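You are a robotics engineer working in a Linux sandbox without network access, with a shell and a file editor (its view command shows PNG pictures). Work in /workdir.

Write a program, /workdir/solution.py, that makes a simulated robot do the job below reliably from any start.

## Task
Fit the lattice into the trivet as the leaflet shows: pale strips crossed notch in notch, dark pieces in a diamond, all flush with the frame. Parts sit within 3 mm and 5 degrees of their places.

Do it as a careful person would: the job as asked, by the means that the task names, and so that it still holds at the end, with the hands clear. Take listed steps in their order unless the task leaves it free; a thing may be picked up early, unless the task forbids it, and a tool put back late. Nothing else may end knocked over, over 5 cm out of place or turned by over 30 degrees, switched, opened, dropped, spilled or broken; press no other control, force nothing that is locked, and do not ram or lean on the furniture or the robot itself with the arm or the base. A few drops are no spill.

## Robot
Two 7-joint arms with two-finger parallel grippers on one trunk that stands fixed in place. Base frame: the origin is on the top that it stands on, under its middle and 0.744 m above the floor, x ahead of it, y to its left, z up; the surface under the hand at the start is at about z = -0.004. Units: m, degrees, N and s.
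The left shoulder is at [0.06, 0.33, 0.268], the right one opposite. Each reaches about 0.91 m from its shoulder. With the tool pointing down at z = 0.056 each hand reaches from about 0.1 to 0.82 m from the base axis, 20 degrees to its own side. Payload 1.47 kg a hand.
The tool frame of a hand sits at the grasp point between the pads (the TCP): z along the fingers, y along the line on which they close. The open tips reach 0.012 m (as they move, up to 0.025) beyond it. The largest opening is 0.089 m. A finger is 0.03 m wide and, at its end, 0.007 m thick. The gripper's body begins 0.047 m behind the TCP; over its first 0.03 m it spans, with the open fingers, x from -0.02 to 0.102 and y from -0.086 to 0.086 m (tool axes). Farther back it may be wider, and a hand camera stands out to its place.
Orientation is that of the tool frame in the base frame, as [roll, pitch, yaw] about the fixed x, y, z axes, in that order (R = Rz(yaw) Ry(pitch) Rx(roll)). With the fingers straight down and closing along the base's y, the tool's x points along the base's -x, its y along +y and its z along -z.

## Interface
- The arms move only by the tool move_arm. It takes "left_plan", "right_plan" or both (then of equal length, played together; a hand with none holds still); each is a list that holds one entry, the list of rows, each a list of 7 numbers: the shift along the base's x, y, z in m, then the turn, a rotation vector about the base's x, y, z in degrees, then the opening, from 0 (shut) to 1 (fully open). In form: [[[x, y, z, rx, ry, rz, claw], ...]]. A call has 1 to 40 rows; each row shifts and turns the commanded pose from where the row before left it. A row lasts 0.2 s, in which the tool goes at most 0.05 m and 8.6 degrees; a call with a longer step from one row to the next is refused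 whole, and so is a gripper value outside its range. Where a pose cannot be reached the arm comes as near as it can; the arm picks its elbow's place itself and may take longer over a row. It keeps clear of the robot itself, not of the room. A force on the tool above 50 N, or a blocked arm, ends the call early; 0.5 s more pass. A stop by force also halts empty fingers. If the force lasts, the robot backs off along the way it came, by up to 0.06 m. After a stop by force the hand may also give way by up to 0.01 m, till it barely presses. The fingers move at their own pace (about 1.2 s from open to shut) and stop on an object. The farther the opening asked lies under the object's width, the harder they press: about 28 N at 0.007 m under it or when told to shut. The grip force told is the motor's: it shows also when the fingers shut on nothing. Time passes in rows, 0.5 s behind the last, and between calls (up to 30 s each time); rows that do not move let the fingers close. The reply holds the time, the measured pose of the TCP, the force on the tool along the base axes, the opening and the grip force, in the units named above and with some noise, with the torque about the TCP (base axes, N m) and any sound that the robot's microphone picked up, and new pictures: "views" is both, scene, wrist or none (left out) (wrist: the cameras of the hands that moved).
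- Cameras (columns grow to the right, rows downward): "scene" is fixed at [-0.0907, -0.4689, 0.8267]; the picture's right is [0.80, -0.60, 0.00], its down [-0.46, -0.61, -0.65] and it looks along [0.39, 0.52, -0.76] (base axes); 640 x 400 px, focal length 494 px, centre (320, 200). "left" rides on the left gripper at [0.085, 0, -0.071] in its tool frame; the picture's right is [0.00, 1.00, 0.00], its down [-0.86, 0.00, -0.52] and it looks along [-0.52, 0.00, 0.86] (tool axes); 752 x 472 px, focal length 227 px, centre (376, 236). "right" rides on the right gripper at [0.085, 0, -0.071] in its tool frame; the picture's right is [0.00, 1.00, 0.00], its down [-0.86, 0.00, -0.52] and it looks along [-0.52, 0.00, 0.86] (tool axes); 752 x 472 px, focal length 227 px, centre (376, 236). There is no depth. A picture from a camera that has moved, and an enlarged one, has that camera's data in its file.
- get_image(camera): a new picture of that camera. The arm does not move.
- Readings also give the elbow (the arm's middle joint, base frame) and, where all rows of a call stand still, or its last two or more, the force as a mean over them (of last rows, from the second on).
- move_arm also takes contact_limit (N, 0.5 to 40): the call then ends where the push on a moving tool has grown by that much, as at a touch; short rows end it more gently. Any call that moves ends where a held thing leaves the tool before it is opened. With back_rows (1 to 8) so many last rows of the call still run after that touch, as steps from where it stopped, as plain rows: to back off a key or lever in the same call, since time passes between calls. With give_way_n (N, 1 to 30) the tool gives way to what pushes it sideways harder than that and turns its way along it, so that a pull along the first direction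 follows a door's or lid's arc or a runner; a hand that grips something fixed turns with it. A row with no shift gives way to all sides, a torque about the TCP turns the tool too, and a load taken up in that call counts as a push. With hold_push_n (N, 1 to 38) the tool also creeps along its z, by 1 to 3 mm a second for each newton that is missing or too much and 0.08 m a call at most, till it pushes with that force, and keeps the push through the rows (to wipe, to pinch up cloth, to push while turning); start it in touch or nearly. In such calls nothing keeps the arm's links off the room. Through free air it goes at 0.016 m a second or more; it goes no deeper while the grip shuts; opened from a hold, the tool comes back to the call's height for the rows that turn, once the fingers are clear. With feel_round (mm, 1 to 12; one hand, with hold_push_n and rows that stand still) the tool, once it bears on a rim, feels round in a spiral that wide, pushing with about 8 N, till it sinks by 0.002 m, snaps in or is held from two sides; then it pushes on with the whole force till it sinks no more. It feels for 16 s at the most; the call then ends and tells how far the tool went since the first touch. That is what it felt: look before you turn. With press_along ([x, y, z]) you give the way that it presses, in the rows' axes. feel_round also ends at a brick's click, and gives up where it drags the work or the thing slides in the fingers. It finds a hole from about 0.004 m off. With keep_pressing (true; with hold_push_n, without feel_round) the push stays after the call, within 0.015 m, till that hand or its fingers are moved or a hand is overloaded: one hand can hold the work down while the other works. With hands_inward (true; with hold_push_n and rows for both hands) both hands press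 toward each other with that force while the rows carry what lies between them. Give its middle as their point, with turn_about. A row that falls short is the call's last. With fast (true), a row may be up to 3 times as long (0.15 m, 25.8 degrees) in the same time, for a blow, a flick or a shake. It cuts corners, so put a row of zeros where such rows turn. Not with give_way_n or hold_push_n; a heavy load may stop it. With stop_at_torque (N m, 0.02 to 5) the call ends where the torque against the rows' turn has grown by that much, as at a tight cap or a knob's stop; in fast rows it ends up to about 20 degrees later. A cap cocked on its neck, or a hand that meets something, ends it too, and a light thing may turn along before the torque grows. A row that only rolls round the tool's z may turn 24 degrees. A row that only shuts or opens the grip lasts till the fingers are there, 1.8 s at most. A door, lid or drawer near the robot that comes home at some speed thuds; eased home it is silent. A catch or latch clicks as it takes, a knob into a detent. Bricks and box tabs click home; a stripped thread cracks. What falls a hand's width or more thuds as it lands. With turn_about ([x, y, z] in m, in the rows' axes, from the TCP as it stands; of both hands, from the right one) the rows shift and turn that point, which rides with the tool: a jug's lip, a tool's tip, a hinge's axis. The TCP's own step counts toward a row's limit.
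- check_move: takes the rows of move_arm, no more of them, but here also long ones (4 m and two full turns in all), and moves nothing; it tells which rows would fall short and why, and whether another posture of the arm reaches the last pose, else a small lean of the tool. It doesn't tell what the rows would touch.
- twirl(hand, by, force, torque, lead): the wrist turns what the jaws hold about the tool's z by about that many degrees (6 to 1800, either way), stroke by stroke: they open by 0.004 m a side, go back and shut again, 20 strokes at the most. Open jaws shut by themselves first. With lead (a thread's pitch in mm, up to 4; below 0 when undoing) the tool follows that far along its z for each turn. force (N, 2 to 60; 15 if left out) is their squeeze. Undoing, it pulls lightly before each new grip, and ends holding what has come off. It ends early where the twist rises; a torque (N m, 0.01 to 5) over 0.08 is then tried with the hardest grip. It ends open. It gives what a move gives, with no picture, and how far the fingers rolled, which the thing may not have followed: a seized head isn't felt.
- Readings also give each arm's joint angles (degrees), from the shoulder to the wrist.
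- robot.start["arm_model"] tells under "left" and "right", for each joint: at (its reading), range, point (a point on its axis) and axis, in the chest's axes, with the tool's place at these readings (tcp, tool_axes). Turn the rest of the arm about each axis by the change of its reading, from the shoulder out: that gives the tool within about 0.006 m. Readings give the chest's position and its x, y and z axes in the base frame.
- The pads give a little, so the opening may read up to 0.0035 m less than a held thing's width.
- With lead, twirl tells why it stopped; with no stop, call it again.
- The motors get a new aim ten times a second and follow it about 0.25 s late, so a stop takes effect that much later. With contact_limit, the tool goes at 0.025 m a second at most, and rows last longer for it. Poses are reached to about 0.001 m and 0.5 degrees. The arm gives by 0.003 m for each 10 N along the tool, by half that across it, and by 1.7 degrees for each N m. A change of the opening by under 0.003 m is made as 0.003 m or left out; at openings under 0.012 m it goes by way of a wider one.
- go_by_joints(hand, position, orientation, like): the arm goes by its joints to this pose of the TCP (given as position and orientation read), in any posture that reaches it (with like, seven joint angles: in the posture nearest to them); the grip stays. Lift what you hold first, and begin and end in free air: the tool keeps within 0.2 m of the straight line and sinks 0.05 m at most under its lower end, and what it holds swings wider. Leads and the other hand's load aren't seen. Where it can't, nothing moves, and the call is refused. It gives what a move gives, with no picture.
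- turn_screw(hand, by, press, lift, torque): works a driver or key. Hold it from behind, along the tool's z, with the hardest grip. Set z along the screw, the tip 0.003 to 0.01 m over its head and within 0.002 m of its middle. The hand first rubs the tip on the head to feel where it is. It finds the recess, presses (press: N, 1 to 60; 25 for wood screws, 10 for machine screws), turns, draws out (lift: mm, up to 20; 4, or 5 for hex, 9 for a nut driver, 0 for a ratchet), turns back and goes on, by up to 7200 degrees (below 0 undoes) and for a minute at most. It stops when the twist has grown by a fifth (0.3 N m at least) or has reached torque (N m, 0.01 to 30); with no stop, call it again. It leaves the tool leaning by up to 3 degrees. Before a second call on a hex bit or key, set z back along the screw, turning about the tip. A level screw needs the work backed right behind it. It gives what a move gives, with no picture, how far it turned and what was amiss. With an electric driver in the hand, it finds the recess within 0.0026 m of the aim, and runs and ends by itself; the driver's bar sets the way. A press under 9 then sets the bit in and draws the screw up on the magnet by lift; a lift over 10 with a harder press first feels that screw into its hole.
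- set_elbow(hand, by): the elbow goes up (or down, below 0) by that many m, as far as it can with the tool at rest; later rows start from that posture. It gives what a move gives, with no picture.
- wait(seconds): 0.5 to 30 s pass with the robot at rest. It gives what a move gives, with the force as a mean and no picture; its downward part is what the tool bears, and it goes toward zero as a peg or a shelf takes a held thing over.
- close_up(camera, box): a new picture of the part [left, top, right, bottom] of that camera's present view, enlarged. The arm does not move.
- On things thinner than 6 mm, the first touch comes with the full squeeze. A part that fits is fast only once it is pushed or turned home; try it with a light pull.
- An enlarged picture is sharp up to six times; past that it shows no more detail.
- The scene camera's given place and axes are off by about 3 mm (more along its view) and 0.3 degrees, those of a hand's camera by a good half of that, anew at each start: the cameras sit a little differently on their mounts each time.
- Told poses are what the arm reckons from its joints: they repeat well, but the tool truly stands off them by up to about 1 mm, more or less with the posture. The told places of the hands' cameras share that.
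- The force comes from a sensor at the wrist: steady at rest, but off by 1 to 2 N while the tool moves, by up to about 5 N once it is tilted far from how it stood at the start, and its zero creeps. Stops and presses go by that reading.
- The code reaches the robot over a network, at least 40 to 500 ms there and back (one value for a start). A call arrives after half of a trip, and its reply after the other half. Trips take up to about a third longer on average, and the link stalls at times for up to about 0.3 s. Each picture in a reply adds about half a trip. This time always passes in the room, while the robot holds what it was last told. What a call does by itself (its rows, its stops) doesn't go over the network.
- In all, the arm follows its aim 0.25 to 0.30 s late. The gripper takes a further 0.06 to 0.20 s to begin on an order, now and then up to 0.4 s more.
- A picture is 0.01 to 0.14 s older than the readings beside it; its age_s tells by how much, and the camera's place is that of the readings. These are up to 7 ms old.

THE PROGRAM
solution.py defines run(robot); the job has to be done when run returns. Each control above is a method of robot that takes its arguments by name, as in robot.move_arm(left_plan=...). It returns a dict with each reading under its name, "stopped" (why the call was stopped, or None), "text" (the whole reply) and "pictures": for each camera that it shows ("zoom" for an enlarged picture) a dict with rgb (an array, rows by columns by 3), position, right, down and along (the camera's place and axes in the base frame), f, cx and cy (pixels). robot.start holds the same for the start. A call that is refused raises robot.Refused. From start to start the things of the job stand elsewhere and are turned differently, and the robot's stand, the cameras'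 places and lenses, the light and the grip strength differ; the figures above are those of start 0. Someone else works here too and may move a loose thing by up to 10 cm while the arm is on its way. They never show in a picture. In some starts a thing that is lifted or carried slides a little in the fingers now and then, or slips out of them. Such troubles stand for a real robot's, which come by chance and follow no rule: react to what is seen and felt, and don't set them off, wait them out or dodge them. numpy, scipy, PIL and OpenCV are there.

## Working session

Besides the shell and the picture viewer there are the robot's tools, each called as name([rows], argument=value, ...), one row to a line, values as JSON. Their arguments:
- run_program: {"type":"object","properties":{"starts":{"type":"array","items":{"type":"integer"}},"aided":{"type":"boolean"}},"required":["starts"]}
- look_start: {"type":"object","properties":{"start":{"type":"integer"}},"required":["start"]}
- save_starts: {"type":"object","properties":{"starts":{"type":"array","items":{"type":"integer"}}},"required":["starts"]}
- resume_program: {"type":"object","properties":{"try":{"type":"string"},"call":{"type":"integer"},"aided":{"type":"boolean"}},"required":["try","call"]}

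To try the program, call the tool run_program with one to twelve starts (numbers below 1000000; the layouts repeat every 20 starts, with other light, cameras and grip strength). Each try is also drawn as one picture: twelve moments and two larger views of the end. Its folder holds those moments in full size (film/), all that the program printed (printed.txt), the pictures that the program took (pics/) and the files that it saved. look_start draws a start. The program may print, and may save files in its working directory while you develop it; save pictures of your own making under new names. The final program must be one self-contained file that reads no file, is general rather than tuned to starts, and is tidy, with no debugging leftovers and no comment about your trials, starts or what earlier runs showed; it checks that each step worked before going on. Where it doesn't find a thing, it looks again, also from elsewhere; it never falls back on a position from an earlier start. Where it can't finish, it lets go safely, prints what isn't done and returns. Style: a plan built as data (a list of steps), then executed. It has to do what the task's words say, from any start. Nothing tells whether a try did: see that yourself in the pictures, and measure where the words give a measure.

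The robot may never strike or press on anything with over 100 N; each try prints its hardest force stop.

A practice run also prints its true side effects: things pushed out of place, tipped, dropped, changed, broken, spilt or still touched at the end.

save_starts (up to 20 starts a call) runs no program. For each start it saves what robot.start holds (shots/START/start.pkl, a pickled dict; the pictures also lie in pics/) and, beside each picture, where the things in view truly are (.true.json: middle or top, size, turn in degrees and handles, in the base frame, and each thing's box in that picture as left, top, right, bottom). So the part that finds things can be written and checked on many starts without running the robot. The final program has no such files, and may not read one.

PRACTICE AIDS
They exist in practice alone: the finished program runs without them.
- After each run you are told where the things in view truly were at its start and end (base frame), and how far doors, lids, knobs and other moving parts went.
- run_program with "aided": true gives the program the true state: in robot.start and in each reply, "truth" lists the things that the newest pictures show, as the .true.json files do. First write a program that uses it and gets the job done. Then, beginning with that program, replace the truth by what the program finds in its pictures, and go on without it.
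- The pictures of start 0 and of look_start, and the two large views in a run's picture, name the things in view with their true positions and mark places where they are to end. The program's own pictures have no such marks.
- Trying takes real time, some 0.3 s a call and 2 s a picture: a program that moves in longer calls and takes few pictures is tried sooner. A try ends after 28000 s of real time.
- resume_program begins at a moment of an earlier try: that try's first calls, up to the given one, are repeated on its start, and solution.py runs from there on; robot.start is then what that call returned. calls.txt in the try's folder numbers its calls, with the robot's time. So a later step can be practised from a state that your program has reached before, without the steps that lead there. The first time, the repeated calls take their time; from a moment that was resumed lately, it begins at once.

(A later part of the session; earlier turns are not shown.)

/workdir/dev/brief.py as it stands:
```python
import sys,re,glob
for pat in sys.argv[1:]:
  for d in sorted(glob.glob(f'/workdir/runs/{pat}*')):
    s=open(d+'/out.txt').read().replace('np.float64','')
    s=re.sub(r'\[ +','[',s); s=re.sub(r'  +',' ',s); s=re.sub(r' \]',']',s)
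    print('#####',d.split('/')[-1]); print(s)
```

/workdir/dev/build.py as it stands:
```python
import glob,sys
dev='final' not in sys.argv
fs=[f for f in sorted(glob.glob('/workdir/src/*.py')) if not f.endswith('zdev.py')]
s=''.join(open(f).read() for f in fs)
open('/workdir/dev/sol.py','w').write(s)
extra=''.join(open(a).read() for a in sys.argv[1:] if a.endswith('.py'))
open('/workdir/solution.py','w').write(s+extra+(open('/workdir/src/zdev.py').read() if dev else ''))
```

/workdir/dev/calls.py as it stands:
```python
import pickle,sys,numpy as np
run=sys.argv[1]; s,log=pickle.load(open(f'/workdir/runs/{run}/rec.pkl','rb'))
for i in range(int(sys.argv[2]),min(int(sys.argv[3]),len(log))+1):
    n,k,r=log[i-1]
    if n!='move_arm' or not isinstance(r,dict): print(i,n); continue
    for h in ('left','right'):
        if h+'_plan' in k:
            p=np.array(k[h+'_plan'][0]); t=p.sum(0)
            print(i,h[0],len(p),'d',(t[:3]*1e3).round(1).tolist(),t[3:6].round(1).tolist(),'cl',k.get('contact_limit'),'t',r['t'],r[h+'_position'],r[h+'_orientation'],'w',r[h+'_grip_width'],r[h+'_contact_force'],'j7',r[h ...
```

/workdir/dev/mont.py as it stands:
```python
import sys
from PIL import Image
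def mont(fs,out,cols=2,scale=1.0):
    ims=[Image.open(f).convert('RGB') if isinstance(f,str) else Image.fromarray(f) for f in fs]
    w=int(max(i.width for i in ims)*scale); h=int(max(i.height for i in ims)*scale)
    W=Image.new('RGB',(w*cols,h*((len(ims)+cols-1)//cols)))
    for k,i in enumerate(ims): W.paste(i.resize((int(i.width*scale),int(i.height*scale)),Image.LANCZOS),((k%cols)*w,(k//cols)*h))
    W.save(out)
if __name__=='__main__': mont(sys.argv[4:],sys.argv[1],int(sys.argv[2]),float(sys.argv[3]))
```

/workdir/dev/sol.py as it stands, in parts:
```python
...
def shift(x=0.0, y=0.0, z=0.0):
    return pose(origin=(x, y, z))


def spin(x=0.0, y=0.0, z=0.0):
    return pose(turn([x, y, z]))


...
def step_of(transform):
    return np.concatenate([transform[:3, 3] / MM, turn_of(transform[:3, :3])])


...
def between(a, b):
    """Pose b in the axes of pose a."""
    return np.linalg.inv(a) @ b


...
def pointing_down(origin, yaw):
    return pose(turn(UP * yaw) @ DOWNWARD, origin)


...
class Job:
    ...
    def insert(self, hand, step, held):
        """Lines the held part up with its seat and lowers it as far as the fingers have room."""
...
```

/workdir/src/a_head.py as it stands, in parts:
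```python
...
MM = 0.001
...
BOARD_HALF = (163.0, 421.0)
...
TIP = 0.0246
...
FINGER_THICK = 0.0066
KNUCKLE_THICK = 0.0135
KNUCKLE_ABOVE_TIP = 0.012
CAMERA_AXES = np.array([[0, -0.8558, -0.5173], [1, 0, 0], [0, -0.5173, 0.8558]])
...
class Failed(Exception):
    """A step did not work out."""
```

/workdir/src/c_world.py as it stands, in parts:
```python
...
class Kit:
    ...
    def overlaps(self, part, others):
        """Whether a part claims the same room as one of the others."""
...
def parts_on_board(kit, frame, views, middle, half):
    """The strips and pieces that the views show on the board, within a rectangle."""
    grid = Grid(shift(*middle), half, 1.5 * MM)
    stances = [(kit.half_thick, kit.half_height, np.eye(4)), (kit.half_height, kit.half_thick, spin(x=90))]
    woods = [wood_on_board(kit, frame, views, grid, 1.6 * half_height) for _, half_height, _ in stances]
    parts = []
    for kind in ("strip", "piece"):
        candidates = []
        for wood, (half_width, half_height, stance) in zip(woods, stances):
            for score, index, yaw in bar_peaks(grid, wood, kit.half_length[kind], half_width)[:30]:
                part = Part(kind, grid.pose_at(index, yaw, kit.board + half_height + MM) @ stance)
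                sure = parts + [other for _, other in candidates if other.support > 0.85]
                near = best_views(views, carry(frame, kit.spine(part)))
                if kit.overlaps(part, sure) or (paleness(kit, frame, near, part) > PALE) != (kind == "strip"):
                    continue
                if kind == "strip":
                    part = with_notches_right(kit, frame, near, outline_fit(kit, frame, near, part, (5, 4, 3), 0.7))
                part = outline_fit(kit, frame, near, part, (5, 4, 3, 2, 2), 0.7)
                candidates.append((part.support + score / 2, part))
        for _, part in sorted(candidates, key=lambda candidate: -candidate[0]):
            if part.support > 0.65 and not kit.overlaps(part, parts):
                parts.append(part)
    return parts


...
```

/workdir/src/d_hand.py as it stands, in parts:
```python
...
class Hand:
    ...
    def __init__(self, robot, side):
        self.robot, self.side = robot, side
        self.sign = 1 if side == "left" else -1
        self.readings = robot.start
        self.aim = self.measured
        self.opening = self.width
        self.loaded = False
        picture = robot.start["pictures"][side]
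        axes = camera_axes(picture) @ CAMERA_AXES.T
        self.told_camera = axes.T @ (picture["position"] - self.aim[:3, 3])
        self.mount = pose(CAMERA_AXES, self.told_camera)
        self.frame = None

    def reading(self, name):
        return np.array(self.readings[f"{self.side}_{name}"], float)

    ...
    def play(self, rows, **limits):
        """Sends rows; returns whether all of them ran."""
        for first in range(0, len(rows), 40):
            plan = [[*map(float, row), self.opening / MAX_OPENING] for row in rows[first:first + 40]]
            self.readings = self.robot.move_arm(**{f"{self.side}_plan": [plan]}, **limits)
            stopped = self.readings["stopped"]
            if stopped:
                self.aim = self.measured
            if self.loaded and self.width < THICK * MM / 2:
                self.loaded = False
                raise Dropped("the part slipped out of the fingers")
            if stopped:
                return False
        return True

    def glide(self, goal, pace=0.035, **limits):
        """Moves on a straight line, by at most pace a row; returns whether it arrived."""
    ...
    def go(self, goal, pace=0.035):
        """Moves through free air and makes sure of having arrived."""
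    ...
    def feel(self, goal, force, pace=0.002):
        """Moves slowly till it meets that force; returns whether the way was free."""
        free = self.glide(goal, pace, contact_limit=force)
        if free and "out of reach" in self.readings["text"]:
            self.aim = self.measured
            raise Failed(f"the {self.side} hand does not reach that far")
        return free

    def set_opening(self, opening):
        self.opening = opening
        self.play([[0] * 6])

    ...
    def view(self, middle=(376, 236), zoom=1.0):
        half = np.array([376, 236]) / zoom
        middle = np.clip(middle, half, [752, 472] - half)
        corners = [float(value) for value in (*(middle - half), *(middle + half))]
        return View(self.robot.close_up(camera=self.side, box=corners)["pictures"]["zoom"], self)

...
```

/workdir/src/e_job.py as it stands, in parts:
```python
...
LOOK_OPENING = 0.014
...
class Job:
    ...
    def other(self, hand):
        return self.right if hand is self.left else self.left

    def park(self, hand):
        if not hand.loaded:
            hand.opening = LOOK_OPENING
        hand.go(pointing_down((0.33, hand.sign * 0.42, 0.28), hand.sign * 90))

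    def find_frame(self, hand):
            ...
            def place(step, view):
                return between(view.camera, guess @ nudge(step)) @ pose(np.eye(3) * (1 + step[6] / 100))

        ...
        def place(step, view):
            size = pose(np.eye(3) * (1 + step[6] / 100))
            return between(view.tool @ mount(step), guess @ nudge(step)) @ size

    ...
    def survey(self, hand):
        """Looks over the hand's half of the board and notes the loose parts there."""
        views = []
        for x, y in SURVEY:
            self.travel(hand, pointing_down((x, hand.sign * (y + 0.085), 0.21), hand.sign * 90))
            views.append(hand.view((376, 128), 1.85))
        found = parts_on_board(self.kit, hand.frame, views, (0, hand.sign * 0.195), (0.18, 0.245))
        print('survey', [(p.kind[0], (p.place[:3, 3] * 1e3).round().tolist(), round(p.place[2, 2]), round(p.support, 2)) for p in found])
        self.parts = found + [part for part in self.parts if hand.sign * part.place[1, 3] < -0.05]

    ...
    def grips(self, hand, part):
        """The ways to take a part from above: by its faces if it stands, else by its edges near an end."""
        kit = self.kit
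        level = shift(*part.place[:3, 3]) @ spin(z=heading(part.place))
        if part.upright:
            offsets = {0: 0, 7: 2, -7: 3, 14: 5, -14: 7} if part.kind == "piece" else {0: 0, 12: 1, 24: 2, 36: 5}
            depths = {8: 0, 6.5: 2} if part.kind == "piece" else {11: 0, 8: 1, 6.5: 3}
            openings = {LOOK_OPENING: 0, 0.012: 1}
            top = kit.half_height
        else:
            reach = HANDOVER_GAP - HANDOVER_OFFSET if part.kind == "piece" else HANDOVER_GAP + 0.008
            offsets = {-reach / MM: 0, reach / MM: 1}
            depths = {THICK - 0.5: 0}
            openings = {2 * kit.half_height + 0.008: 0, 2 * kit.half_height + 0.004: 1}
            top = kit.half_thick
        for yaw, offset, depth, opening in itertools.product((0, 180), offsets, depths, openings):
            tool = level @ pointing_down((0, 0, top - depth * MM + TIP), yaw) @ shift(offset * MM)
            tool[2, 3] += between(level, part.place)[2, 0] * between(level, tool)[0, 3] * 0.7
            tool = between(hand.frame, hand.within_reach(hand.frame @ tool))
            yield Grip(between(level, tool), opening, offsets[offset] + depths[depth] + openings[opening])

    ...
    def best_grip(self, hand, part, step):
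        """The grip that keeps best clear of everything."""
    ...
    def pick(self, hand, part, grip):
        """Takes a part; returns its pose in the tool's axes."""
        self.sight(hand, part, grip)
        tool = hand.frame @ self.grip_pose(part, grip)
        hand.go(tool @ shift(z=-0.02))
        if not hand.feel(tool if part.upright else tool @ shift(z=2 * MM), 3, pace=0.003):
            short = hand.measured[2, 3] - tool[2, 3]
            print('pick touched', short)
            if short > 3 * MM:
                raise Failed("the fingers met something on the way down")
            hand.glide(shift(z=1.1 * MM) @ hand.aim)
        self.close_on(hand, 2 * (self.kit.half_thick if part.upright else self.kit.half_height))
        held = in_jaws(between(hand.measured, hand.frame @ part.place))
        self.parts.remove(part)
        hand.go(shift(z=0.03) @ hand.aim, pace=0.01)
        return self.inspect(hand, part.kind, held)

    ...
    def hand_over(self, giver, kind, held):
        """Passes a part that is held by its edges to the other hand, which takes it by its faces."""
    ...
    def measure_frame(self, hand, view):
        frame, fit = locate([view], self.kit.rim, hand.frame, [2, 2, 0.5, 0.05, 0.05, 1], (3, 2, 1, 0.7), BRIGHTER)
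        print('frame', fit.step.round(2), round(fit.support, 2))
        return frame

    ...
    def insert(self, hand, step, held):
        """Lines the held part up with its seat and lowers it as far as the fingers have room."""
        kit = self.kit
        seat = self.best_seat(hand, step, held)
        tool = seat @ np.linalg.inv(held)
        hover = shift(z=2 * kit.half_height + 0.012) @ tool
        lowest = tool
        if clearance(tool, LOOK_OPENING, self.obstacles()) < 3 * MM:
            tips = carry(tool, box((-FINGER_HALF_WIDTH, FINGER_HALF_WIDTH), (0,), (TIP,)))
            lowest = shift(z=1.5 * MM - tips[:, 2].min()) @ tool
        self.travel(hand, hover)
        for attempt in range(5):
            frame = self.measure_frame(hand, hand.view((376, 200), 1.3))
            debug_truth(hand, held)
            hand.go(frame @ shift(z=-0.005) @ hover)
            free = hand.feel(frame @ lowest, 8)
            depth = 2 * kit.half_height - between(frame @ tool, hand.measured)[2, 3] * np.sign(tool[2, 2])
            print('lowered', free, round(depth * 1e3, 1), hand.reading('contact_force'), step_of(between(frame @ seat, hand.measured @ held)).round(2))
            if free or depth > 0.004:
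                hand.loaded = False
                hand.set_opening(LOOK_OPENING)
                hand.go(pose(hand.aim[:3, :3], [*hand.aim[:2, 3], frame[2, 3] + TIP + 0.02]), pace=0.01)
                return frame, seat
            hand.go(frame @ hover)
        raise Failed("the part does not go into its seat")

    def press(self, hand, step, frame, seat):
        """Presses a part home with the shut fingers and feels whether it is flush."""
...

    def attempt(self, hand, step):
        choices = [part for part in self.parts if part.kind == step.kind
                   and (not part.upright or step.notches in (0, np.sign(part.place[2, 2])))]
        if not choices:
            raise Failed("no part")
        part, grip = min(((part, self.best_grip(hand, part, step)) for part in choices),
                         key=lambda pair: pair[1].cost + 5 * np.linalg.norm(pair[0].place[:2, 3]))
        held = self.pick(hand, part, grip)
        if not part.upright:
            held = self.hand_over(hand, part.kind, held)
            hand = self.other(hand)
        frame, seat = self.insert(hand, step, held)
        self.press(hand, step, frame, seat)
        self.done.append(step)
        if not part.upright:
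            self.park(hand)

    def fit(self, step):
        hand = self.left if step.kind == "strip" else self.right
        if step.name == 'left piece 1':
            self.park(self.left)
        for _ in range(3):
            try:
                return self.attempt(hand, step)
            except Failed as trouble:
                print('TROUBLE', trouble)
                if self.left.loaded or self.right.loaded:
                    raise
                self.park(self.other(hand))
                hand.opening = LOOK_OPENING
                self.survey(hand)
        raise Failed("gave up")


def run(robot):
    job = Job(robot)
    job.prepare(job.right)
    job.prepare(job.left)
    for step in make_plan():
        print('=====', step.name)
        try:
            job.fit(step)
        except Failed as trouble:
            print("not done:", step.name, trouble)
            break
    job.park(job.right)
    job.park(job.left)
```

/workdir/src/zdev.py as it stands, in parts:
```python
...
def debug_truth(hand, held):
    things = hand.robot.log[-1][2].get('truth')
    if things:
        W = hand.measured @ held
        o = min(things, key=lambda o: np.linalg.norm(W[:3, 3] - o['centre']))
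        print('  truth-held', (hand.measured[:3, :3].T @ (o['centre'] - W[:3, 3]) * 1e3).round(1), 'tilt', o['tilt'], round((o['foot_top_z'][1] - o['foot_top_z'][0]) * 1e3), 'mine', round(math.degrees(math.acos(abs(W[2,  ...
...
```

resume_program(try="013_start1", call=65, aided=true)

```text
start 1: the program ran to its end; ended at 108 s after 2 calls; force stops 0; side effects: lattice strip2 is still touched; picture: runs/016_start1/film.png
truly, at the start (base frame, m): notched strip middle [0.336, 0.171, 0.02], turned -6.0 degrees; notched strip middle [0.346, 0.266, 0.02], turned -6.0 degrees; notched strip middle [0.33, 0.142, 0.018], turned 180.0 degrees; notched strip middle [0.349, 0.297, 0.02], turned -6.0 degrees; notched strip middle [0.342, 0.234, 0.02], turned -6.0 degrees; notched strip middle [0.352, 0.329, 0.02], turned -6.0 degrees; pointed piece middle [0.255, -0.13, 0.018], turned 165.0 degrees; pointed piece middle [0.421, -0.218, 0.018], turned 103.0 degrees; pointed piece middle [0.412, -0.32, 0.018], turned 49.0 degrees; pointed piece middle [0.422, -0.271, 0.018], turned -172.0 degrees; pointed piece middle [0.307, -0.161, 0.018], turned -105.0 degrees; pointed piece middle [0.435, -0.152, 0.018], turned 111.0 degrees; pointed piece middle [0.225, -0.356, 0.018], turned 71.0 degrees; pointed piece middle [0.343, -0.372, 0.018], turned 149.0 degrees; lattice frame middle [0.319, 0.008, 0.02], turned -96.0 degrees; lattice trivet leaflet middle [0.605, 0.01, 0.13], turned -95.0 degrees
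truly, at the end (base frame, m): notched strip middle [0.336, 0.171, 0.02], turned -6.0 degrees; notched strip middle [0.346, 0.266, 0.02], turned -6.0 degrees; notched strip middle [0.366, 0.004, 0.023], turned 84.0 degrees; notched strip middle [0.349, 0.297, 0.02], turned -6.0 degrees; notched strip middle [0.342, 0.234, 0.02], turned -6.0 degrees; notched strip middle [0.352, 0.329, 0.02], turned -6.0 degrees; pointed piece middle [0.255, -0.13, 0.018], turned 165.0 degrees; pointed piece middle [0.412, -0.32, 0.018], turned 49.0 degrees; pointed piece middle [0.422, -0.271, 0.018], turned -172.0 degrees; pointed piece middle [0.307, -0.161, 0.018], turned -105.0 degrees; pointed piece middle [0.225, -0.356, 0.018], turned 71.0 degrees; pointed piece middle [0.343, -0.372, 0.018], turned 149.0 degrees; lattice frame middle [0.32, 0.009, 0.02], turned -96.0 degrees; blue jig board middle [0.319, 0.008, 0.009], turned -96.0 degrees; lattice trivet leaflet middle [0.605, 0.01, 0.13], turned -95.0 degrees
```

```bash
cd /workdir && cat runs/016_start1/out.txt
```

```text
[1] STOPPED stopped in row 3 (left hand): it sank and bears again, or is held from two sides; the commanded pose is now the measured one
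[1] t: 107.5
left_position: [0.3659, 0.0028, 0.0474]
left_orientation: [179.9, 0.3, -95.7]
left_contact_force: [0.6, -0.8, 0.7]
left_mean force: [-1.37, 0.77, 5.59]
left_wrist_torque: [0.01, 0.07, -0.02]
left_grip_width: 0.0055
left_gripper_force: 26.8
left_joint angles: [32.9, 14.4, 13.8, 133.0, -6.6, 33.4, -43.8]
left_elbow: [0.1561, 0.2528, 0.5391]
right_position: [0.3303, -0.4197, 0.2798]
right_orientation: [-179.8, 0.0, 89.9]
right_contact_force: [-0.1, -0.4, 0.0]
right_mean force: [-0.23, -0.39, -0.08]
right_wrist_torque: [0.07, 0.0, -0.01]
right_grip_width: 0.0139
right_gripper_force: 0.1
right_joint angles: [43.1, -56.9, -40.7, 139.2, -33.1, 90.3, -71.9]
right_elbow: [-0.0799, -0.5078, 0.4609]
left joints allow a turn about the tool's z of: [170.0, -230.0]
the left tool went since the first touch: [-0.0001, 0.001, -0.0184]
chest position: [0.0001, -0.0001, 0.268]
chest axes: [[1.0, 0
[1] [-1.16  0.42 18.3  -0.1  -0.3  -0.2 ]
[1]   truth-held [-1.1 -0.   1.4] tilt 0 19 mine 0.3
```

```bash
cd /workdir && python3 dev/brief.py 013_start5 | sed -n '/right piece 4/,$p' | cut -c1-150 | head -8; python3 dev/brief.py 013_start12 | sed -n '/right piece 1/,$p' | cut -c1-250 | head -8; python3 dev/calls.py 013_start2 109 113 | cut -c1-190;  python3 dev/calls.py 013_start5 361 362 | cut -c1-190; python3 - <<'E'
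import pickle,sys
sys.path.insert(0,'dev')
from mont import mont
ims=[]
for run,c in (('013_start2',108),('013_start5',360),('013_start12',290)):
    s,log=pickle.load(open(f'runs/{run}/rec.pkl','rb'))
    for k in range(c-1,c-4,-1):
        if log[k][0]=='close_up': ims.append(log[k][2]['pictures']['zoom']['rgb']); break
mont(ims,'/tmp/a.png',3,0.6)
E
```

```text
[357] ===== right piece 4
[360] sight [-0.2 0.5 -0. -0. -0. 0.1] 1.0 cost 5.3
[362] pick touched 0.003185437786487874
[362] TROUBLE the fingers met something on the way down
[376] survey [('p', [-28.0, -129.0, -13.0], 1, (1.0))]
[378] sight [0.1 0.3 -0. -0. -0. 0.1] 1.0 cost 5.4
[380] pick touched 0.0033938946547094825
[380] TROUBLE the fingers met something on the way down
[287] ===== right piece 1
[290] sight [0.6 -0.3 -0. 0. -0. 0.1] 1.0 cost 5.5
[292] pick touched 0.003240310515446397
[292] TROUBLE the fingers met something on the way down
[306] survey [('p', [105.0, -354.0, -14.0], 1, (1.0)), ('p', [-34.0, -345.0, -21.0], 0, (1.0)), ('p', [132.0, -167.0, -14.0], 1, (1.0)), ('p', [-70.0, -133.0, -14.0], 1, (0.96))]
[309] sight [-0.5 -0. 0. -0. 0. -0.] 1.0 cost 0.6
[312] grip 0.0059 [-0.4 0. -0.1]
[314] held [-0.65 0.06 1.53 -0. -0. 0.01] 1.0 0.6 32
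109 l 2 d [-0.2, 0.0, -54.9] [-0.0, 0.0, -0.1] cl None t 171.0 [0.2696, 0.1208, 0.0636] [-179.8, 0.1, 4.2] w 0.014 [0.0, 0.3, -0.4] j7 41.1  
110 l 7 d [0.0, 0.0, -20.0] [-0.0, -0.0, -0.0] cl 3 t 173.1 [0.2703, 0.1203, 0.0468] [-179.8, 0.0, 4.3] w 0.014 [0.1, 0.2, 0.4] j7 42.2 stopped in row 7 (left hand): the force on the tool ch
111 l 1 d [0.0, 0.0, 1.1] [0.0, 0.0, 0.0] cl None t 174.0 [0.2701, 0.1206, 0.0479] [-179.8, 0.0, 4.3] w 0.014 [0.4, -0.2, -0.5] j7 42.2  
112 l 1 d [0.0, 0.0, 0.0] [0.0, 0.0, 0.0] cl None t 175.4 [0.2705, 0.1202, 0.0495] [-179.8, 0.0, 4.3] w 0.0 [-0.7, -0.1, 3.1] j7 42.1  
113 l 1 d [0.0, 0.0, 0.0] [0.0, 0.0, 0.0] cl None t 176.6 [0.2699, 0.1204, 0.0476] [-179.8, 0.0, 4.3] w 0.014 [0.2, 0.2, -0.4] j7 42.1  
361 r 2 d [-0.1, 0.2, -54.8] [0.0, 0.1, 0.1] cl None t 547.3 [0.3193, -0.024, 0.0601] [-179.8, 0.0, 2.0] w 0.014 [0.0, 0.2, -0.1] j7 48.6  
362 r 7 d [-0.1, -0.1, -19.9] [-0.0, -0.0, -0.0] cl 3 t 549.5 [0.3192, -0.0238, 0.0438] [-179.8, 0.0, 2.0] w 0.014 [-0.4, -0.3, 0.3] j7 49.4 stopped in row 7 (right hand): the force on the t
```

View /tmp/a.png

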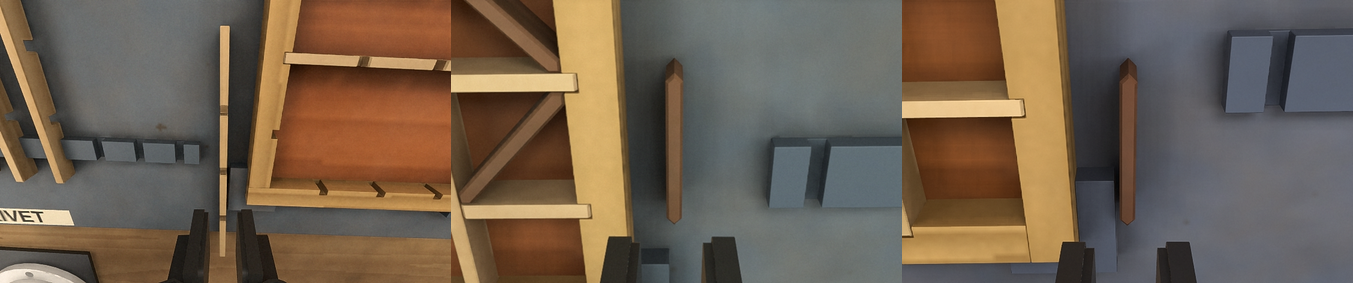

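```bash
cd /workdir
python3 - <<'E'
import re
p='src/a_head.py'; s=open(p).read()
s=s.replace("KNUCKLE_THICK = 0.0135","KNUCKLE_THICK = 0.015").replace("KNUCKLE_ABOVE_TIP = 0.012","KNUCKLE_ABOVE_TIP = 0.008")
open(p,'w').write(s)

p='src/d_hand.py'; s=open(p).read()
s=s.replace("""    def set_opening(self, opening):""","""    def feel_round(self):
        \"\"\"Circles under a light push till the held part sinks into its seat.\"\"\"
        self.play([[0] * 6] * 3, hold_push_n=8, feel_round=2)
        print('round', (self.readings['stopped'] or '')[26:90], self.readings['text'].split('first touch:')[-1][:28])
        self.aim = self.measured

    def set_opening(self, opening):""")
s=s.replace("""        self.frame = None
""","""        self.frame = None
        self.parked = False
""")
s=s.replace("""        for first in range(0, len(rows), 40):""","""        self.parked = False
        for first in range(0, len(rows), 40):""")
open(p,'w').write(s)

p='src/c_world.py'; s=open(p).read()
s=s.replace("""            if part.support > 0.65 and not kit.overlaps(part, parts):""","""            on_board = (np.abs(part.place[:2, 3]) < np.array(BOARD_HALF) * kit.unit - 4 * MM).all()
            if part.support > 0.65 and on_board and not kit.overlaps(part, parts):""")
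open(p,'w').write(s)

p='src/e_job.py'; s=open(p).read()
s=s.replace("""        if not hand.loaded:
            hand.opening = LOOK_OPENING
        hand.go(pointing_down((0.33, hand.sign * 0.42, 0.28), hand.sign * 90))
""","""        if not hand.parked:
            if not hand.loaded:
                hand.opening = LOOK_OPENING
            hand.go(pointing_down((0.33, hand.sign * 0.42, 0.28), hand.sign * 90))
            hand.parked = True
""")
s=s.replace("""            depths = {8: 0, 6.5: 2} if part.kind == "piece" else {11: 0, 8: 1, 6.5: 3}
            openings = {LOOK_OPENING: 0, 0.012: 1}
""","""            depths = {8: 0, 6.5: 2} if part.kind == "piece" else {9.5: 0, 8: 1, 6.5: 3}
            openings = {LOOK_OPENING: 0, 0.012: 1}
            leans = {0: 0, -14: 3, 14: 3}
""")
s=s.replace("""            top = kit.half_thick
        for yaw, offset, depth, opening in itertools.product((0, 180), offsets, depths, openings):
            tool = level @ pointing_down((0, 0, top - depth * MM + TIP), yaw) @ shift(offset * MM)
""","""            leans = {0: 0}
            top = kit.half_thick
        for yaw, offset, depth, opening, lean in itertools.product((0, 180), offsets, depths, openings, leans):
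            tool = level @ pointing_down((0, 0, top - depth * MM), yaw) @ spin(x=lean) @ shift(offset * MM, 0, -TIP)
""")
s=s.replace("offsets[offset] + depths[depth] + openings[opening])","offsets[offset] + depths[depth] + openings[opening] + leans[lean])")
s=s.replace("""            if short > 3 * MM:
""","""            if short > 1.5 * MM:
""")
s=s.replace("""        for attempt in range(5):
            frame = self.measure_frame(hand, hand.view((376, 200), 1.3))
            debug_truth(hand, held)
            hand.go(frame @ shift(z=-0.005) @ hover)
            free = hand.feel(frame @ lowest, 8)
            depth = 2 * kit.half_height - between(frame @ tool, hand.measured)[2, 3] * np.sign(tool[2, 2])
            print('lowered', free, round(depth * 1e3, 1), hand.reading('contact_force'), step_of(between(frame @ seat, hand.measured @ held)).round(2))
            if free or depth > 0.004:
                hand.loaded = False
""","""        for _ in range(3):
            frame = self.measure_frame(hand, hand.view((376, 200), 1.3))
            hand.go(frame @ shift(z=-0.005) @ hover)
            free = hand.feel(frame @ lowest, 6)
            print('lowered', free, hand.reading('contact_force'), (step_of(between(frame @ self.seat(step), hand.measured @ held))[:3]).round(1))
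            if not free:
                hand.feel_round()
            height = between(frame, hand.measured)[2, 3]
            if free or height - tool[2, 3] < 2 * kit.half_height - 0.005:
                if height < lowest[2, 3] - MM:
                    hand.glide(shift(z=lowest[2, 3] - height) @ hand.aim, pace=0.005)
                hand.loaded = False
""")
a=s.index("    def attempt(self, hand, step):"); b=s.index("def run(robot)")
s=s[:a]+'''    def nearer_hand(self, part):
        return self.left if part.place[1, 3] > 0 else self.right

    def attempt(self, step):
        choices = [part for part in self.parts if part.kind == step.kind
                   and (not part.upright or step.notches in (0, np.sign(part.place[2, 2])))]
        if not choices:
            raise Failed("no part")
        part, grip = min(((part, self.best_grip(self.nearer_hand(part), part, step)) for part in choices),
                         key=lambda pair: pair[1].cost + 5 * np.linalg.norm(pair[0].place[:2, 3]))
        hand = self.active = self.nearer_hand(part)
        self.park(self.other(hand))
        held = self.pick(hand, part, grip)
        if not part.upright:
            held = self.hand_over(hand, part.kind, held)
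            hand = self.other(hand)
        frame, seat = self.insert(hand, step, held)
        self.press(hand, step, frame, seat)
        self.done.append(step)

    def fit(self, step):
        for _ in range(3):
            try:
                return self.attempt(step)
            except Failed as trouble:
                print('TROUBLE', trouble)
                if self.left.loaded or self.right.loaded:
                    raise
                hand = self.active
                self.park(self.other(hand))
                hand.opening = LOOK_OPENING
                self.survey(hand)
        raise Failed("gave up")


'''+s[b:]
s=s.replace("""        print('survey', [(p.kind[0], (p.place[:3, 3] * 1e3).round().tolist(), round(p.place[2, 2]), round(p.support, 2)) for p in found])""",
"""        print('survey', ' '.join('%s(%d,%d,%d|%d|%.2f)' % (p.kind[0], *p.place[:3, 3] * 1e3, round(p.place[2, 2]), p.support) for p in found))""")
open(p,'w').write(s)
E
python3 dev/build.py && cat > dev/sum.py <<'E'
"""one line per try + troubles"""
import sys,re,glob
for pat in sys.argv[1:]:
  for d in sorted(glob.glob(f'/workdir/runs/{pat}*'),key=lambda d:int(d.split('start')[-1])):
    try: L=open(d+'/out.txt').read().splitlines()
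    except FileNotFoundError: print(d,'no out'); continue
    steps=[l for l in L if '=====' in l]
    rounds=[l for l in L if '] round' in l]; pr=[l for l in L if 'pressed' in l]
    print('##',d.split('/')[-1],'steps',len(steps),'rounds',len(rounds),'presses',len(pr),'last',L[-1][:70] if L else '')
    cur=''
    for l in L:
        if '=====' in l: cur=l.split('===== ')[1]
        if re.search('TROUBLE|REFUSED|Error|not done|NOTE|pick touched',l) or ('STOPPED' in l and 'it sank' not in l) or ('] round' in l and 'sank' not in l): print('   ',cur,'|',l[:170])
E
```

```text
(no output)
```

run_program(starts=[21,22,24,25,32,36])

```text
start 21: the program ran to its end; ended at 660 s after 378 calls; force stops 0; side effects: none; picture: runs/017_start21/film.png
truly, at the start (base frame, m): notched strip middle [0.336, 0.171, 0.02], turned -6.0 degrees; notched strip middle [0.346, 0.266, 0.02], turned -6.0 degrees; notched strip middle [0.33, 0.142, 0.018], turned 180.0 degrees; notched strip middle [0.349, 0.297, 0.02], turned -6.0 degrees; notched strip middle [0.342, 0.234, 0.02], turned -6.0 degrees; notched strip middle [0.352, 0.329, 0.02], turned -6.0 degrees; pointed piece middle [0.255, -0.13, 0.018], turned 165.0 degrees; pointed piece middle [0.421, -0.218, 0.018], turned 103.0 degrees; pointed piece middle [0.412, -0.32, 0.018], turned 49.0 degrees; pointed piece middle [0.422, -0.271, 0.018], turned -172.0 degrees; pointed piece middle [0.307, -0.161, 0.018], turned -105.0 degrees; pointed piece middle [0.435, -0.152, 0.018], turned 111.0 degrees; pointed piece middle [0.225, -0.356, 0.018], turned 71.0 degrees; pointed piece middle [0.343, -0.372, 0.018], turned 149.0 degrees; lattice frame middle [0.319, 0.008, 0.02], turned -96.0 degrees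; blue jig board middle [0.319, 0.008, 0.009], turned -96.0 degrees
truly, at the end (base frame, m): notched strip middle [0.319, 0.008, 0.023], turned -96.0 degrees; notched strip middle [0.315, -0.039, 0.023], turned -6.0 degrees; notched strip middle [0.366, 0.003, 0.023], turned 84.0 degrees; notched strip middle [0.319, 0.008, 0.023], turned -6.0 degrees; notched strip middle [0.273, 0.013, 0.023], turned -96.0 degrees; notched strip middle [0.324, 0.055, 0.023], turned -6.0 degrees; pointed piece middle [0.35, 0.075, 0.023], turned -51.0 degrees; pointed piece middle [0.303, 0.08, 0.023], turned 39.0 degrees; pointed piece middle [0.289, -0.059, 0.023], turned -51.0 degrees; pointed piece middle [0.248, -0.008, 0.023], turned -52.0 degrees; pointed piece middle [0.391, 0.024, 0.023], turned -51.0 degrees; pointed piece middle [0.252, 0.039, 0.023], turned 39.0 degrees; pointed piece middle [0.335, -0.064, 0.023], turned 39.0 degrees; pointed piece middle [0.387, -0.022, 0.023], turned -141.0 degrees

start 22: the program crashed; ended at 96 s after 52 calls; force stops 0; side effects: none; picture: runs/017_start22/film.png
truly, at the start (base frame, m): notched strip middle [0.39, 0.16, 0.017], turned 2.0 degrees; notched strip middle [0.344, 0.253, 0.018], turned 2.0 degrees; notched strip middle [0.27, 0.121, 0.016], turned 4.0 degrees; notched strip middle [0.343, 0.284, 0.018], turned 2.0 degrees; notched strip middle [0.345, 0.221, 0.018], turned 2.0 degrees; notched strip middle [0.342, 0.316, 0.018], turned 2.0 degrees; pointed piece middle [0.388, -0.135, 0.016], turned -179.0 degrees; pointed piece middle [0.452, -0.203, 0.016], turned -12.0 degrees; pointed piece middle [0.494, -0.323, 0.016], turned 162.0 degrees; pointed piece middle [0.347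, -0.345, 0.016], turned 171.0 degrees; pointed piece middle [0.368, -0.199, 0.016], turned -81.0 degrees; pointed piece middle [0.487, 0.002, 0.016], turned -79.0 degrees; pointed piece middle [0.412, -0.36, 0.016], turned 119.0 degrees; pointed piece middle [0.489, -0.253, 0.016], turned 179.0 degrees; lattice frame middle [0.353, -0.003, 0.018], turned -88.0 degrees; blue jig board middle [0.353, -0.003, 0.007], turned -88.0 degrees
truly, at the end (base frame, m): notched strip middle [0.39, 0.16, 0.017], turned 2.0 degrees; notched strip middle [0.344, 0.253, 0.018], turned 2.0 degrees; notched strip middle [0.27, 0.121, 0.016], turned 4.0 degrees; notched strip middle [0.343, 0.284, 0.018], turned 2.0 degrees; notched strip middle [0.345, 0.221, 0.018], turned 2.0 degrees; notched strip middle [0.342, 0.316, 0.018], turned 2.0 degrees; pointed piece middle [0.388, -0.135, 0.016], turned -179.0 degrees; pointed piece middle [0.452, -0.203, 0.016], turned -12.0 degrees; pointed piece middle [0.494, -0.323, 0.016], turned 162.0 degrees; pointed piece middle [0.347, -0.345, 0.016], turned 171.0 degrees; pointed piece middle [0.368, -0.199, 0.016], turned -81.0 degrees; pointed piece middle [0.487, 0.002, 0.016], turned -79.0 degrees; pointed piece middle [0.412, -0.36, 0.016], turned 119.0 degrees; pointed piece middle [0.489, -0.253, 0.016], turned 179.0 degrees
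Traceback (most recent call last):
  File "solution.py", line 1162, in fit
    return self.attempt(step)
           ~~~~~~~~~~~~^^^^^^
  File "solution.py", line 1146, in attempt
    raise Failed("no part")
<run_path>.Failed: no part

During handling of the above exception, another exception occurred:

Traceback (most recent call last):
  File "solution.py", line 1240, in run
    _run(rec)
    ~~~~^^^^^
  File "solution.py", line 1181, in run
    job.fit(step)
    ~~~~~~~^^^^^^
  File "solution.py", line 1167, in fit
    hand = self.active
           ^^^^^^^^^^^
AttributeError: 'Job' object has no attribute 'active'

start 24: the program ran to its end; ended at 811 s after 478 calls; force stops 1, the hardest at 50 N; side effects: none; picture: runs/017_start24/film.png
truly, at the start (base frame, m): notched strip middle [0.355, 0.236, 0.019], turned 6.0 degrees; notched strip middle [0.344, 0.337, 0.019], turned 6.0 degrees; notched strip middle [0.351, 0.27, 0.019], turned 6.0 degrees; notched strip middle [0.34, 0.371, 0.019], turned 6.0 degrees; notched strip middle [0.348, 0.304, 0.019], turned 6.0 degrees; notched strip middle [0.336, 0.405, 0.019], turned 6.0 degrees; pointed piece middle [0.492, -0.124, 0.01], turned 55.0 degrees; pointed piece middle [0.314, -0.156, 0.015], turned -5.0 degrees; pointed piece middle [0.472, -0.312, 0.017], turned 22.0 degrees; pointed piece middle [0.535, -0.256, 0.017], turned -125.0 degrees; pointed piece middle [0.528, -0.14, 0.01], turned 38.0 degrees; pointed piece middle [0.455, -0.162, 0.019], turned 6.0 degrees; pointed piece middle [0.384, -0.331, 0.017], turned -70.0 degrees; pointed piece middle [0.444, -0.249, 0.019], turned 7.0 degrees; lattice frame middle [0.374, 0.062, 0.02], turned -84.0 degrees; blue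 jig board middle [0.374, 0.062, 0.007], turned -84.0 degrees
truly, at the end (base frame, m):

start 25: the program ran to its end; ended at 561 s after 361 calls; force stops 0; side effects: none; picture: runs/017_start25/film.png
truly, at the start (base frame, m): notched strip middle [0.334, 0.275, 0.015], turned 3.0 degrees; notched strip middle [0.329, 0.374, 0.015], turned 3.0 degrees; notched strip middle [0.366, 0.245, 0.013], turned -177.0 degrees; notched strip middle [0.328, 0.406, 0.015], turned 3.0 degrees; notched strip middle [0.331, 0.341, 0.015], turned 3.0 degrees; notched strip middle [0.326, 0.439, 0.015], turned 3.0 degrees; pointed piece middle [0.307, -0.078, 0.015], turned 3.0 degrees; pointed piece middle [0.309, -0.119, 0.015], turned 3.0 degrees; pointed piece middle [0.31, -0.159, 0.015], turned 3.0 degrees; pointed piece middle [0.303, -0.232, 0.013], turned 144.0 degrees; pointed piece middle [0.403, -0.036, 0.013], turned 167.0 degrees; pointed piece middle [0.32, -0.023, 0.013], turned -178.0 degrees; pointed piece middle [0.324, -0.281, 0.013], turned 9.0 degrees; pointed piece middle [0.472, -0.242, 0.013], turned 66.0 degrees; lattice frame middle [0.342, 0.107, 0.015], turned -87.0 degrees; lattice trivet leaflet middle [0.624, 0.123, 0.124], turned -87.0 degrees
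truly, at the end (base frame, m): notched strip middle [0.342, 0.107, 0.018], turned -87.0 degrees; notched strip middle [0.344, 0.059, 0.018], turned 3.0 degrees; notched strip middle [0.39, 0.109, 0.018], turned 93.0 degrees; notched strip middle [0.342, 0.107, 0.018], turned 3.0 degrees; notched strip middle [0.294, 0.105, 0.018], turned -87.0 degrees; notched strip middle [0.34, 0.155, 0.018], turned 3.0 degrees; pointed piece middle [0.363, 0.18, 0.018], turned 137.0 degrees; pointed piece middle [0.315, 0.179, 0.018], turned 48.0 degrees; pointed piece middle [0.269, 0.128, 0.018], turned 47.0 degrees; pointed piece middle [0.369, 0.036, 0.018], turned -132.0 degrees; pointed piece middle [0.413, 0.135, 0.018], turned -42.0 degrees; pointed piece middle [0.271, 0.08, 0.018], turned -43.0 degrees; pointed piece middle [0.416, 0.087, 0.018], turned 48.0 degrees; pointed piece middle [0.321, 0.034, 0.018], turned 138.0 degrees; veneer press platen middle [0.458, -0.799, 0.184], slid to 0.0 (shut 0.0, open 0.05); lattice frame middle [0.342, 0.107, 0.015], turned -87.0 degrees
truly, parts that move: veneer press platen slides from 0 (shut) to 50 (open) mm: 0 at the start, 0 to 0 on the way, 0 at the end

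start 32: the program ran to its end; ended at 323 s after 194 calls; force stops 0; side effects: none; picture: runs/017_start32/film.png
truly, at the start (base frame, m): notched strip middle [0.389, 0.135, 0.018], turned -6.0 degrees; notched strip middle [0.399, 0.234, 0.018], turned -6.0 degrees; notched strip middle [0.392, 0.168, 0.018], turned -6.0 degrees; notched strip middle [0.402, 0.267, 0.018], turned -6.0 degrees; notched strip middle [0.396, 0.201, 0.018], turned -6.0 degrees; notched strip middle [0.405, 0.3, 0.018], turned -6.0 degrees; pointed piece middle [0.31, -0.215, 0.018], turned -6.0 degrees; pointed piece middle [0.488, -0.215, 0.016], turned 125.0 degrees; pointed piece middle [0.306, -0.375, 0.01], turned 47.0 degrees; pointed piece middle [0.376, -0.368, 0.016], turned -6.0 degrees; pointed piece middle [0.407, -0.225, 0.018], turned -6.0 degrees; pointed piece middle [0.29, -0.161, 0.016], turned 173.0 degrees; pointed piece middle [0.476, -0.333, 0.016], turned 46.0 degrees; pointed piece middle [0.442, -0.398, 0.016], turned 170.0 degrees; lattice frame middle [0.372, -0.035, 0.019], turned -96.0 degrees; blue jig board middle [0.372, -0.035, 0.007], turned -96.0 degrees
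truly, at the end (base frame, m): notched strip middle [0.421, -0.04, 0.021], turned -96.0 degrees; notched strip middle [0.399, 0.234, 0.018], turned -6.0 degrees; notched strip middle [0.372, -0.035, 0.021], turned -96.0 degrees; notched strip middle [0.402, 0.267, 0.018], turned -6.0 degrees; notched strip middle [0.326, -0.025, 0.025], turned -98.0 degrees; notched strip middle [0.405, 0.3, 0.018], turned -6.0 degrees; pointed piece middle [0.31, -0.215, 0.018], turned -6.0 degrees; pointed piece middle [0.488, -0.215, 0.016], turned 125.0 degrees; pointed piece middle [0.306, -0.375, 0.01], turned 47.0 degrees; pointed piece middle [0.376, -0.368, 0.016], turned -6.0 degrees; pointed piece middle [0.407, -0.225, 0.018], turned -6.0 degrees; pointed piece middle [0.29, -0.161, 0.016], turned 173.0 degrees; pointed piece middle [0.476, -0.333, 0.016], turned 46.0 degrees; pointed piece middle [0.443, -0.398, 0.016], turned 170.0 degrees

start 36: the program ran to its end; ended at 626 s after 380 calls; force stops 0; side effects: none; picture: runs/017_start36/film.png
truly, at the start (base frame, m): notched strip middle [0.346, 0.182, 0.022], turned 6.0 degrees; notched strip middle [0.336, 0.281, 0.022], turned 6.0 degrees; notched strip middle [0.342, 0.215, 0.022], turned 6.0 degrees; notched strip middle [0.332, 0.314, 0.022], turned 6.0 degrees; notched strip middle [0.339, 0.248, 0.022], turned 6.0 degrees; notched strip middle [0.329, 0.347, 0.022], turned 6.0 degrees; pointed piece middle [0.371, -0.125, 0.021], turned 179.0 degrees; pointed piece middle [0.275, -0.194, 0.014], turned 141.0 degrees; pointed piece middle [0.498, -0.22, 0.021], turned 176.0 degrees; pointed piece middle [0.543, -0.283, 0.021], turned 69.0 degrees; pointed piece middle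 [0.508, -0.108, 0.021], turned -153.0 degrees; pointed piece middle [0.479, -0.184, 0.021], turned 31.0 degrees; pointed piece middle [0.417, -0.368, 0.021], turned 72.0 degrees; pointed piece middle [0.391, -0.302, 0.021], turned -76.0 degrees; lattice trivet leaflet middle [0.65, 0.041, 0.132], turned -84.0 degrees; lattice frame middle [0.363, 0.012, 0.023], turned -84.0 degrees
truly, at the end (base frame, m): notched strip middle [0.412, 0.017, 0.025], turned -84.0 degrees; notched strip middle [0.368, -0.036, 0.025], turned 6.0 degrees; notched strip middle [0.363, 0.012, 0.025], turned -84.0 degrees; notched strip middle [0.363, 0.012, 0.025], turned 6.0 degrees; notched strip middle [0.314, 0.007, 0.025], turned -84.0 degrees; notched strip middle [0.358, 0.061, 0.025], turned 6.0 degrees; pointed piece middle [0.395, -0.058, 0.025], turned -129.0 degrees; pointed piece middle [0.292, -0.019, 0.025], turned 141.0 degrees; pointed piece middle [0.331, 0.083, 0.025], turned -129.0 degrees; pointed piece middle [0.438, -0.005, 0.025], turned -129.0 degrees; pointed piece middle [0.346, -0.063, 0.025], turned 140.0 degrees; pointed piece middle [0.434, 0.044, 0.025], turned -39.0 degrees; pointed piece middle [0.288, 0.029, 0.025], turned 50.0 degrees; pointed piece middle [0.38, 0.088, 0.025], turned 141.0 degrees
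```

```bash
cd /workdir && python3 dev/sum.py 017; grep survey runs/017_start22/out.txt | cut -c1-300; grep 'cal\|rise\|find' runs/017_start22/out.txt
```

```text
## 017_start21 steps 14 rounds 7 presses 14 last [377] pressed [-0.3]
    lower strip 2 | [92] round   [0.0001, 0.0002, -0.001]
    left piece 1 | [221] round   [-0.0002, 0.0001, -0.0013]
    right piece 3 | [346] round   [-0.0003, 0.0004, -0.0013]
    right piece 4 | [370] round   [-0.0003, 0.0, -0.0004]
## 017_start22 steps 1 rounds 0 presses 0 last 
    lower strip 1 | [52] TROUBLE no part
    lower strip 1 | AttributeError: 'Job' object has no attribute 'active'
## 017_start24 steps 14 rounds 6 presses 14 last [477] pressed [0.4]
    lower strip 3 | [118] round   [-0.0009, 0.0013, -0.0007]
    upper strip 1 | [137] STOPPED stopped in row 3 (left hand): the held thing left the tool; the commanded pose is now the measured one
    upper strip 1 | [137] TROUBLE the part slipped out of the fingers
    upper strip 1 | [156] STOPPED stopped in row 3 (left hand): the held thing left the tool; the commanded pose is now the measured one
    upper strip 1 | [156] TROUBLE the part slipped out of the fingers
    upper strip 3 | [241] STOPPED stopped in row 14 (left hand): the force on the tool passed its limit at 50 N (the readings are from after the stop); the commanded pose is now the measured
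    left piece 3 | [299] round   [-0.0005, 0.0004, -0.001]
    left piece 4 | [321] round   [0.0, 0.0002, -0.0013]
    right piece 2 | [353] TROUBLE the part is no longer where it was
    right piece 2 | [373] pick touched 0.00023200877840951623
    right piece 3 | [410] pick touched 0.0002383975194771154
    right piece 4 | [448] pick touched 9.578956522932058e-05
## 017_start25 steps 14 rounds 4 presses 14 last [360] pressed [0.]
## 017_start32 steps 3 rounds 3 presses 6 last [193] not done: lower strip 3 gave up
    lower strip 3 | [156] TROUBLE the part is not flush in its seat
    lower strip 3 | [169] TROUBLE no part
    lower strip 3 | [181] TROUBLE no part
    lower strip 3 | [193] not done: lower strip 3 gave up
## 017_start36 steps 14 rounds 1 presses 14 last [379] pressed [0.1]
    right piece 4 | [351] pick touched -0.00019669504485966133
[26] survey p(133,0,-12|1|1.00) p(-16,-341,-12|1|1.00) p(8,-196,-12|1|1.00) p(47,-359,-12|1|1.00) p(30,-133,-12|1|1.00) p(92,-203,-12|1|0.96) p(128,-254,-12|1|0.75) p(130,-325,-12|1|0.75)
[52] survey p(133,1,-12|1|1.00)
[5] find [-0.57  1.07  5.81  0.    0.    1.98 -3.53] 1.0
[11] cal [ 1.05  1.76  0.77  0.    0.   -0.25 -0.19 -0.66  2.85  0.12 -0.11  0.26] 0.96
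[13] rise -0.0011831173463530652 0.0009628542813528742 [ 0.35342586 -0.00313188  0.0294    ] 1.735199725502274
[31] find [-1.66  0.18  5.21  0.    0.   -0.9  -3.4 ] 1.0
[37] cal [ 2.   -1.    1.12 -0.    0.   -0.26 -0.22 -1.23  0.39  0.15 -0.2   0.29] 0.99
[39] rise -0.00023214287116213664 0.0009638737540546283 [ 0.3533735  -0.00383464  0.0301    ] 1.8317319244821024
[52] Traceback (most recent call last):
Traceback (most recent call last):
```

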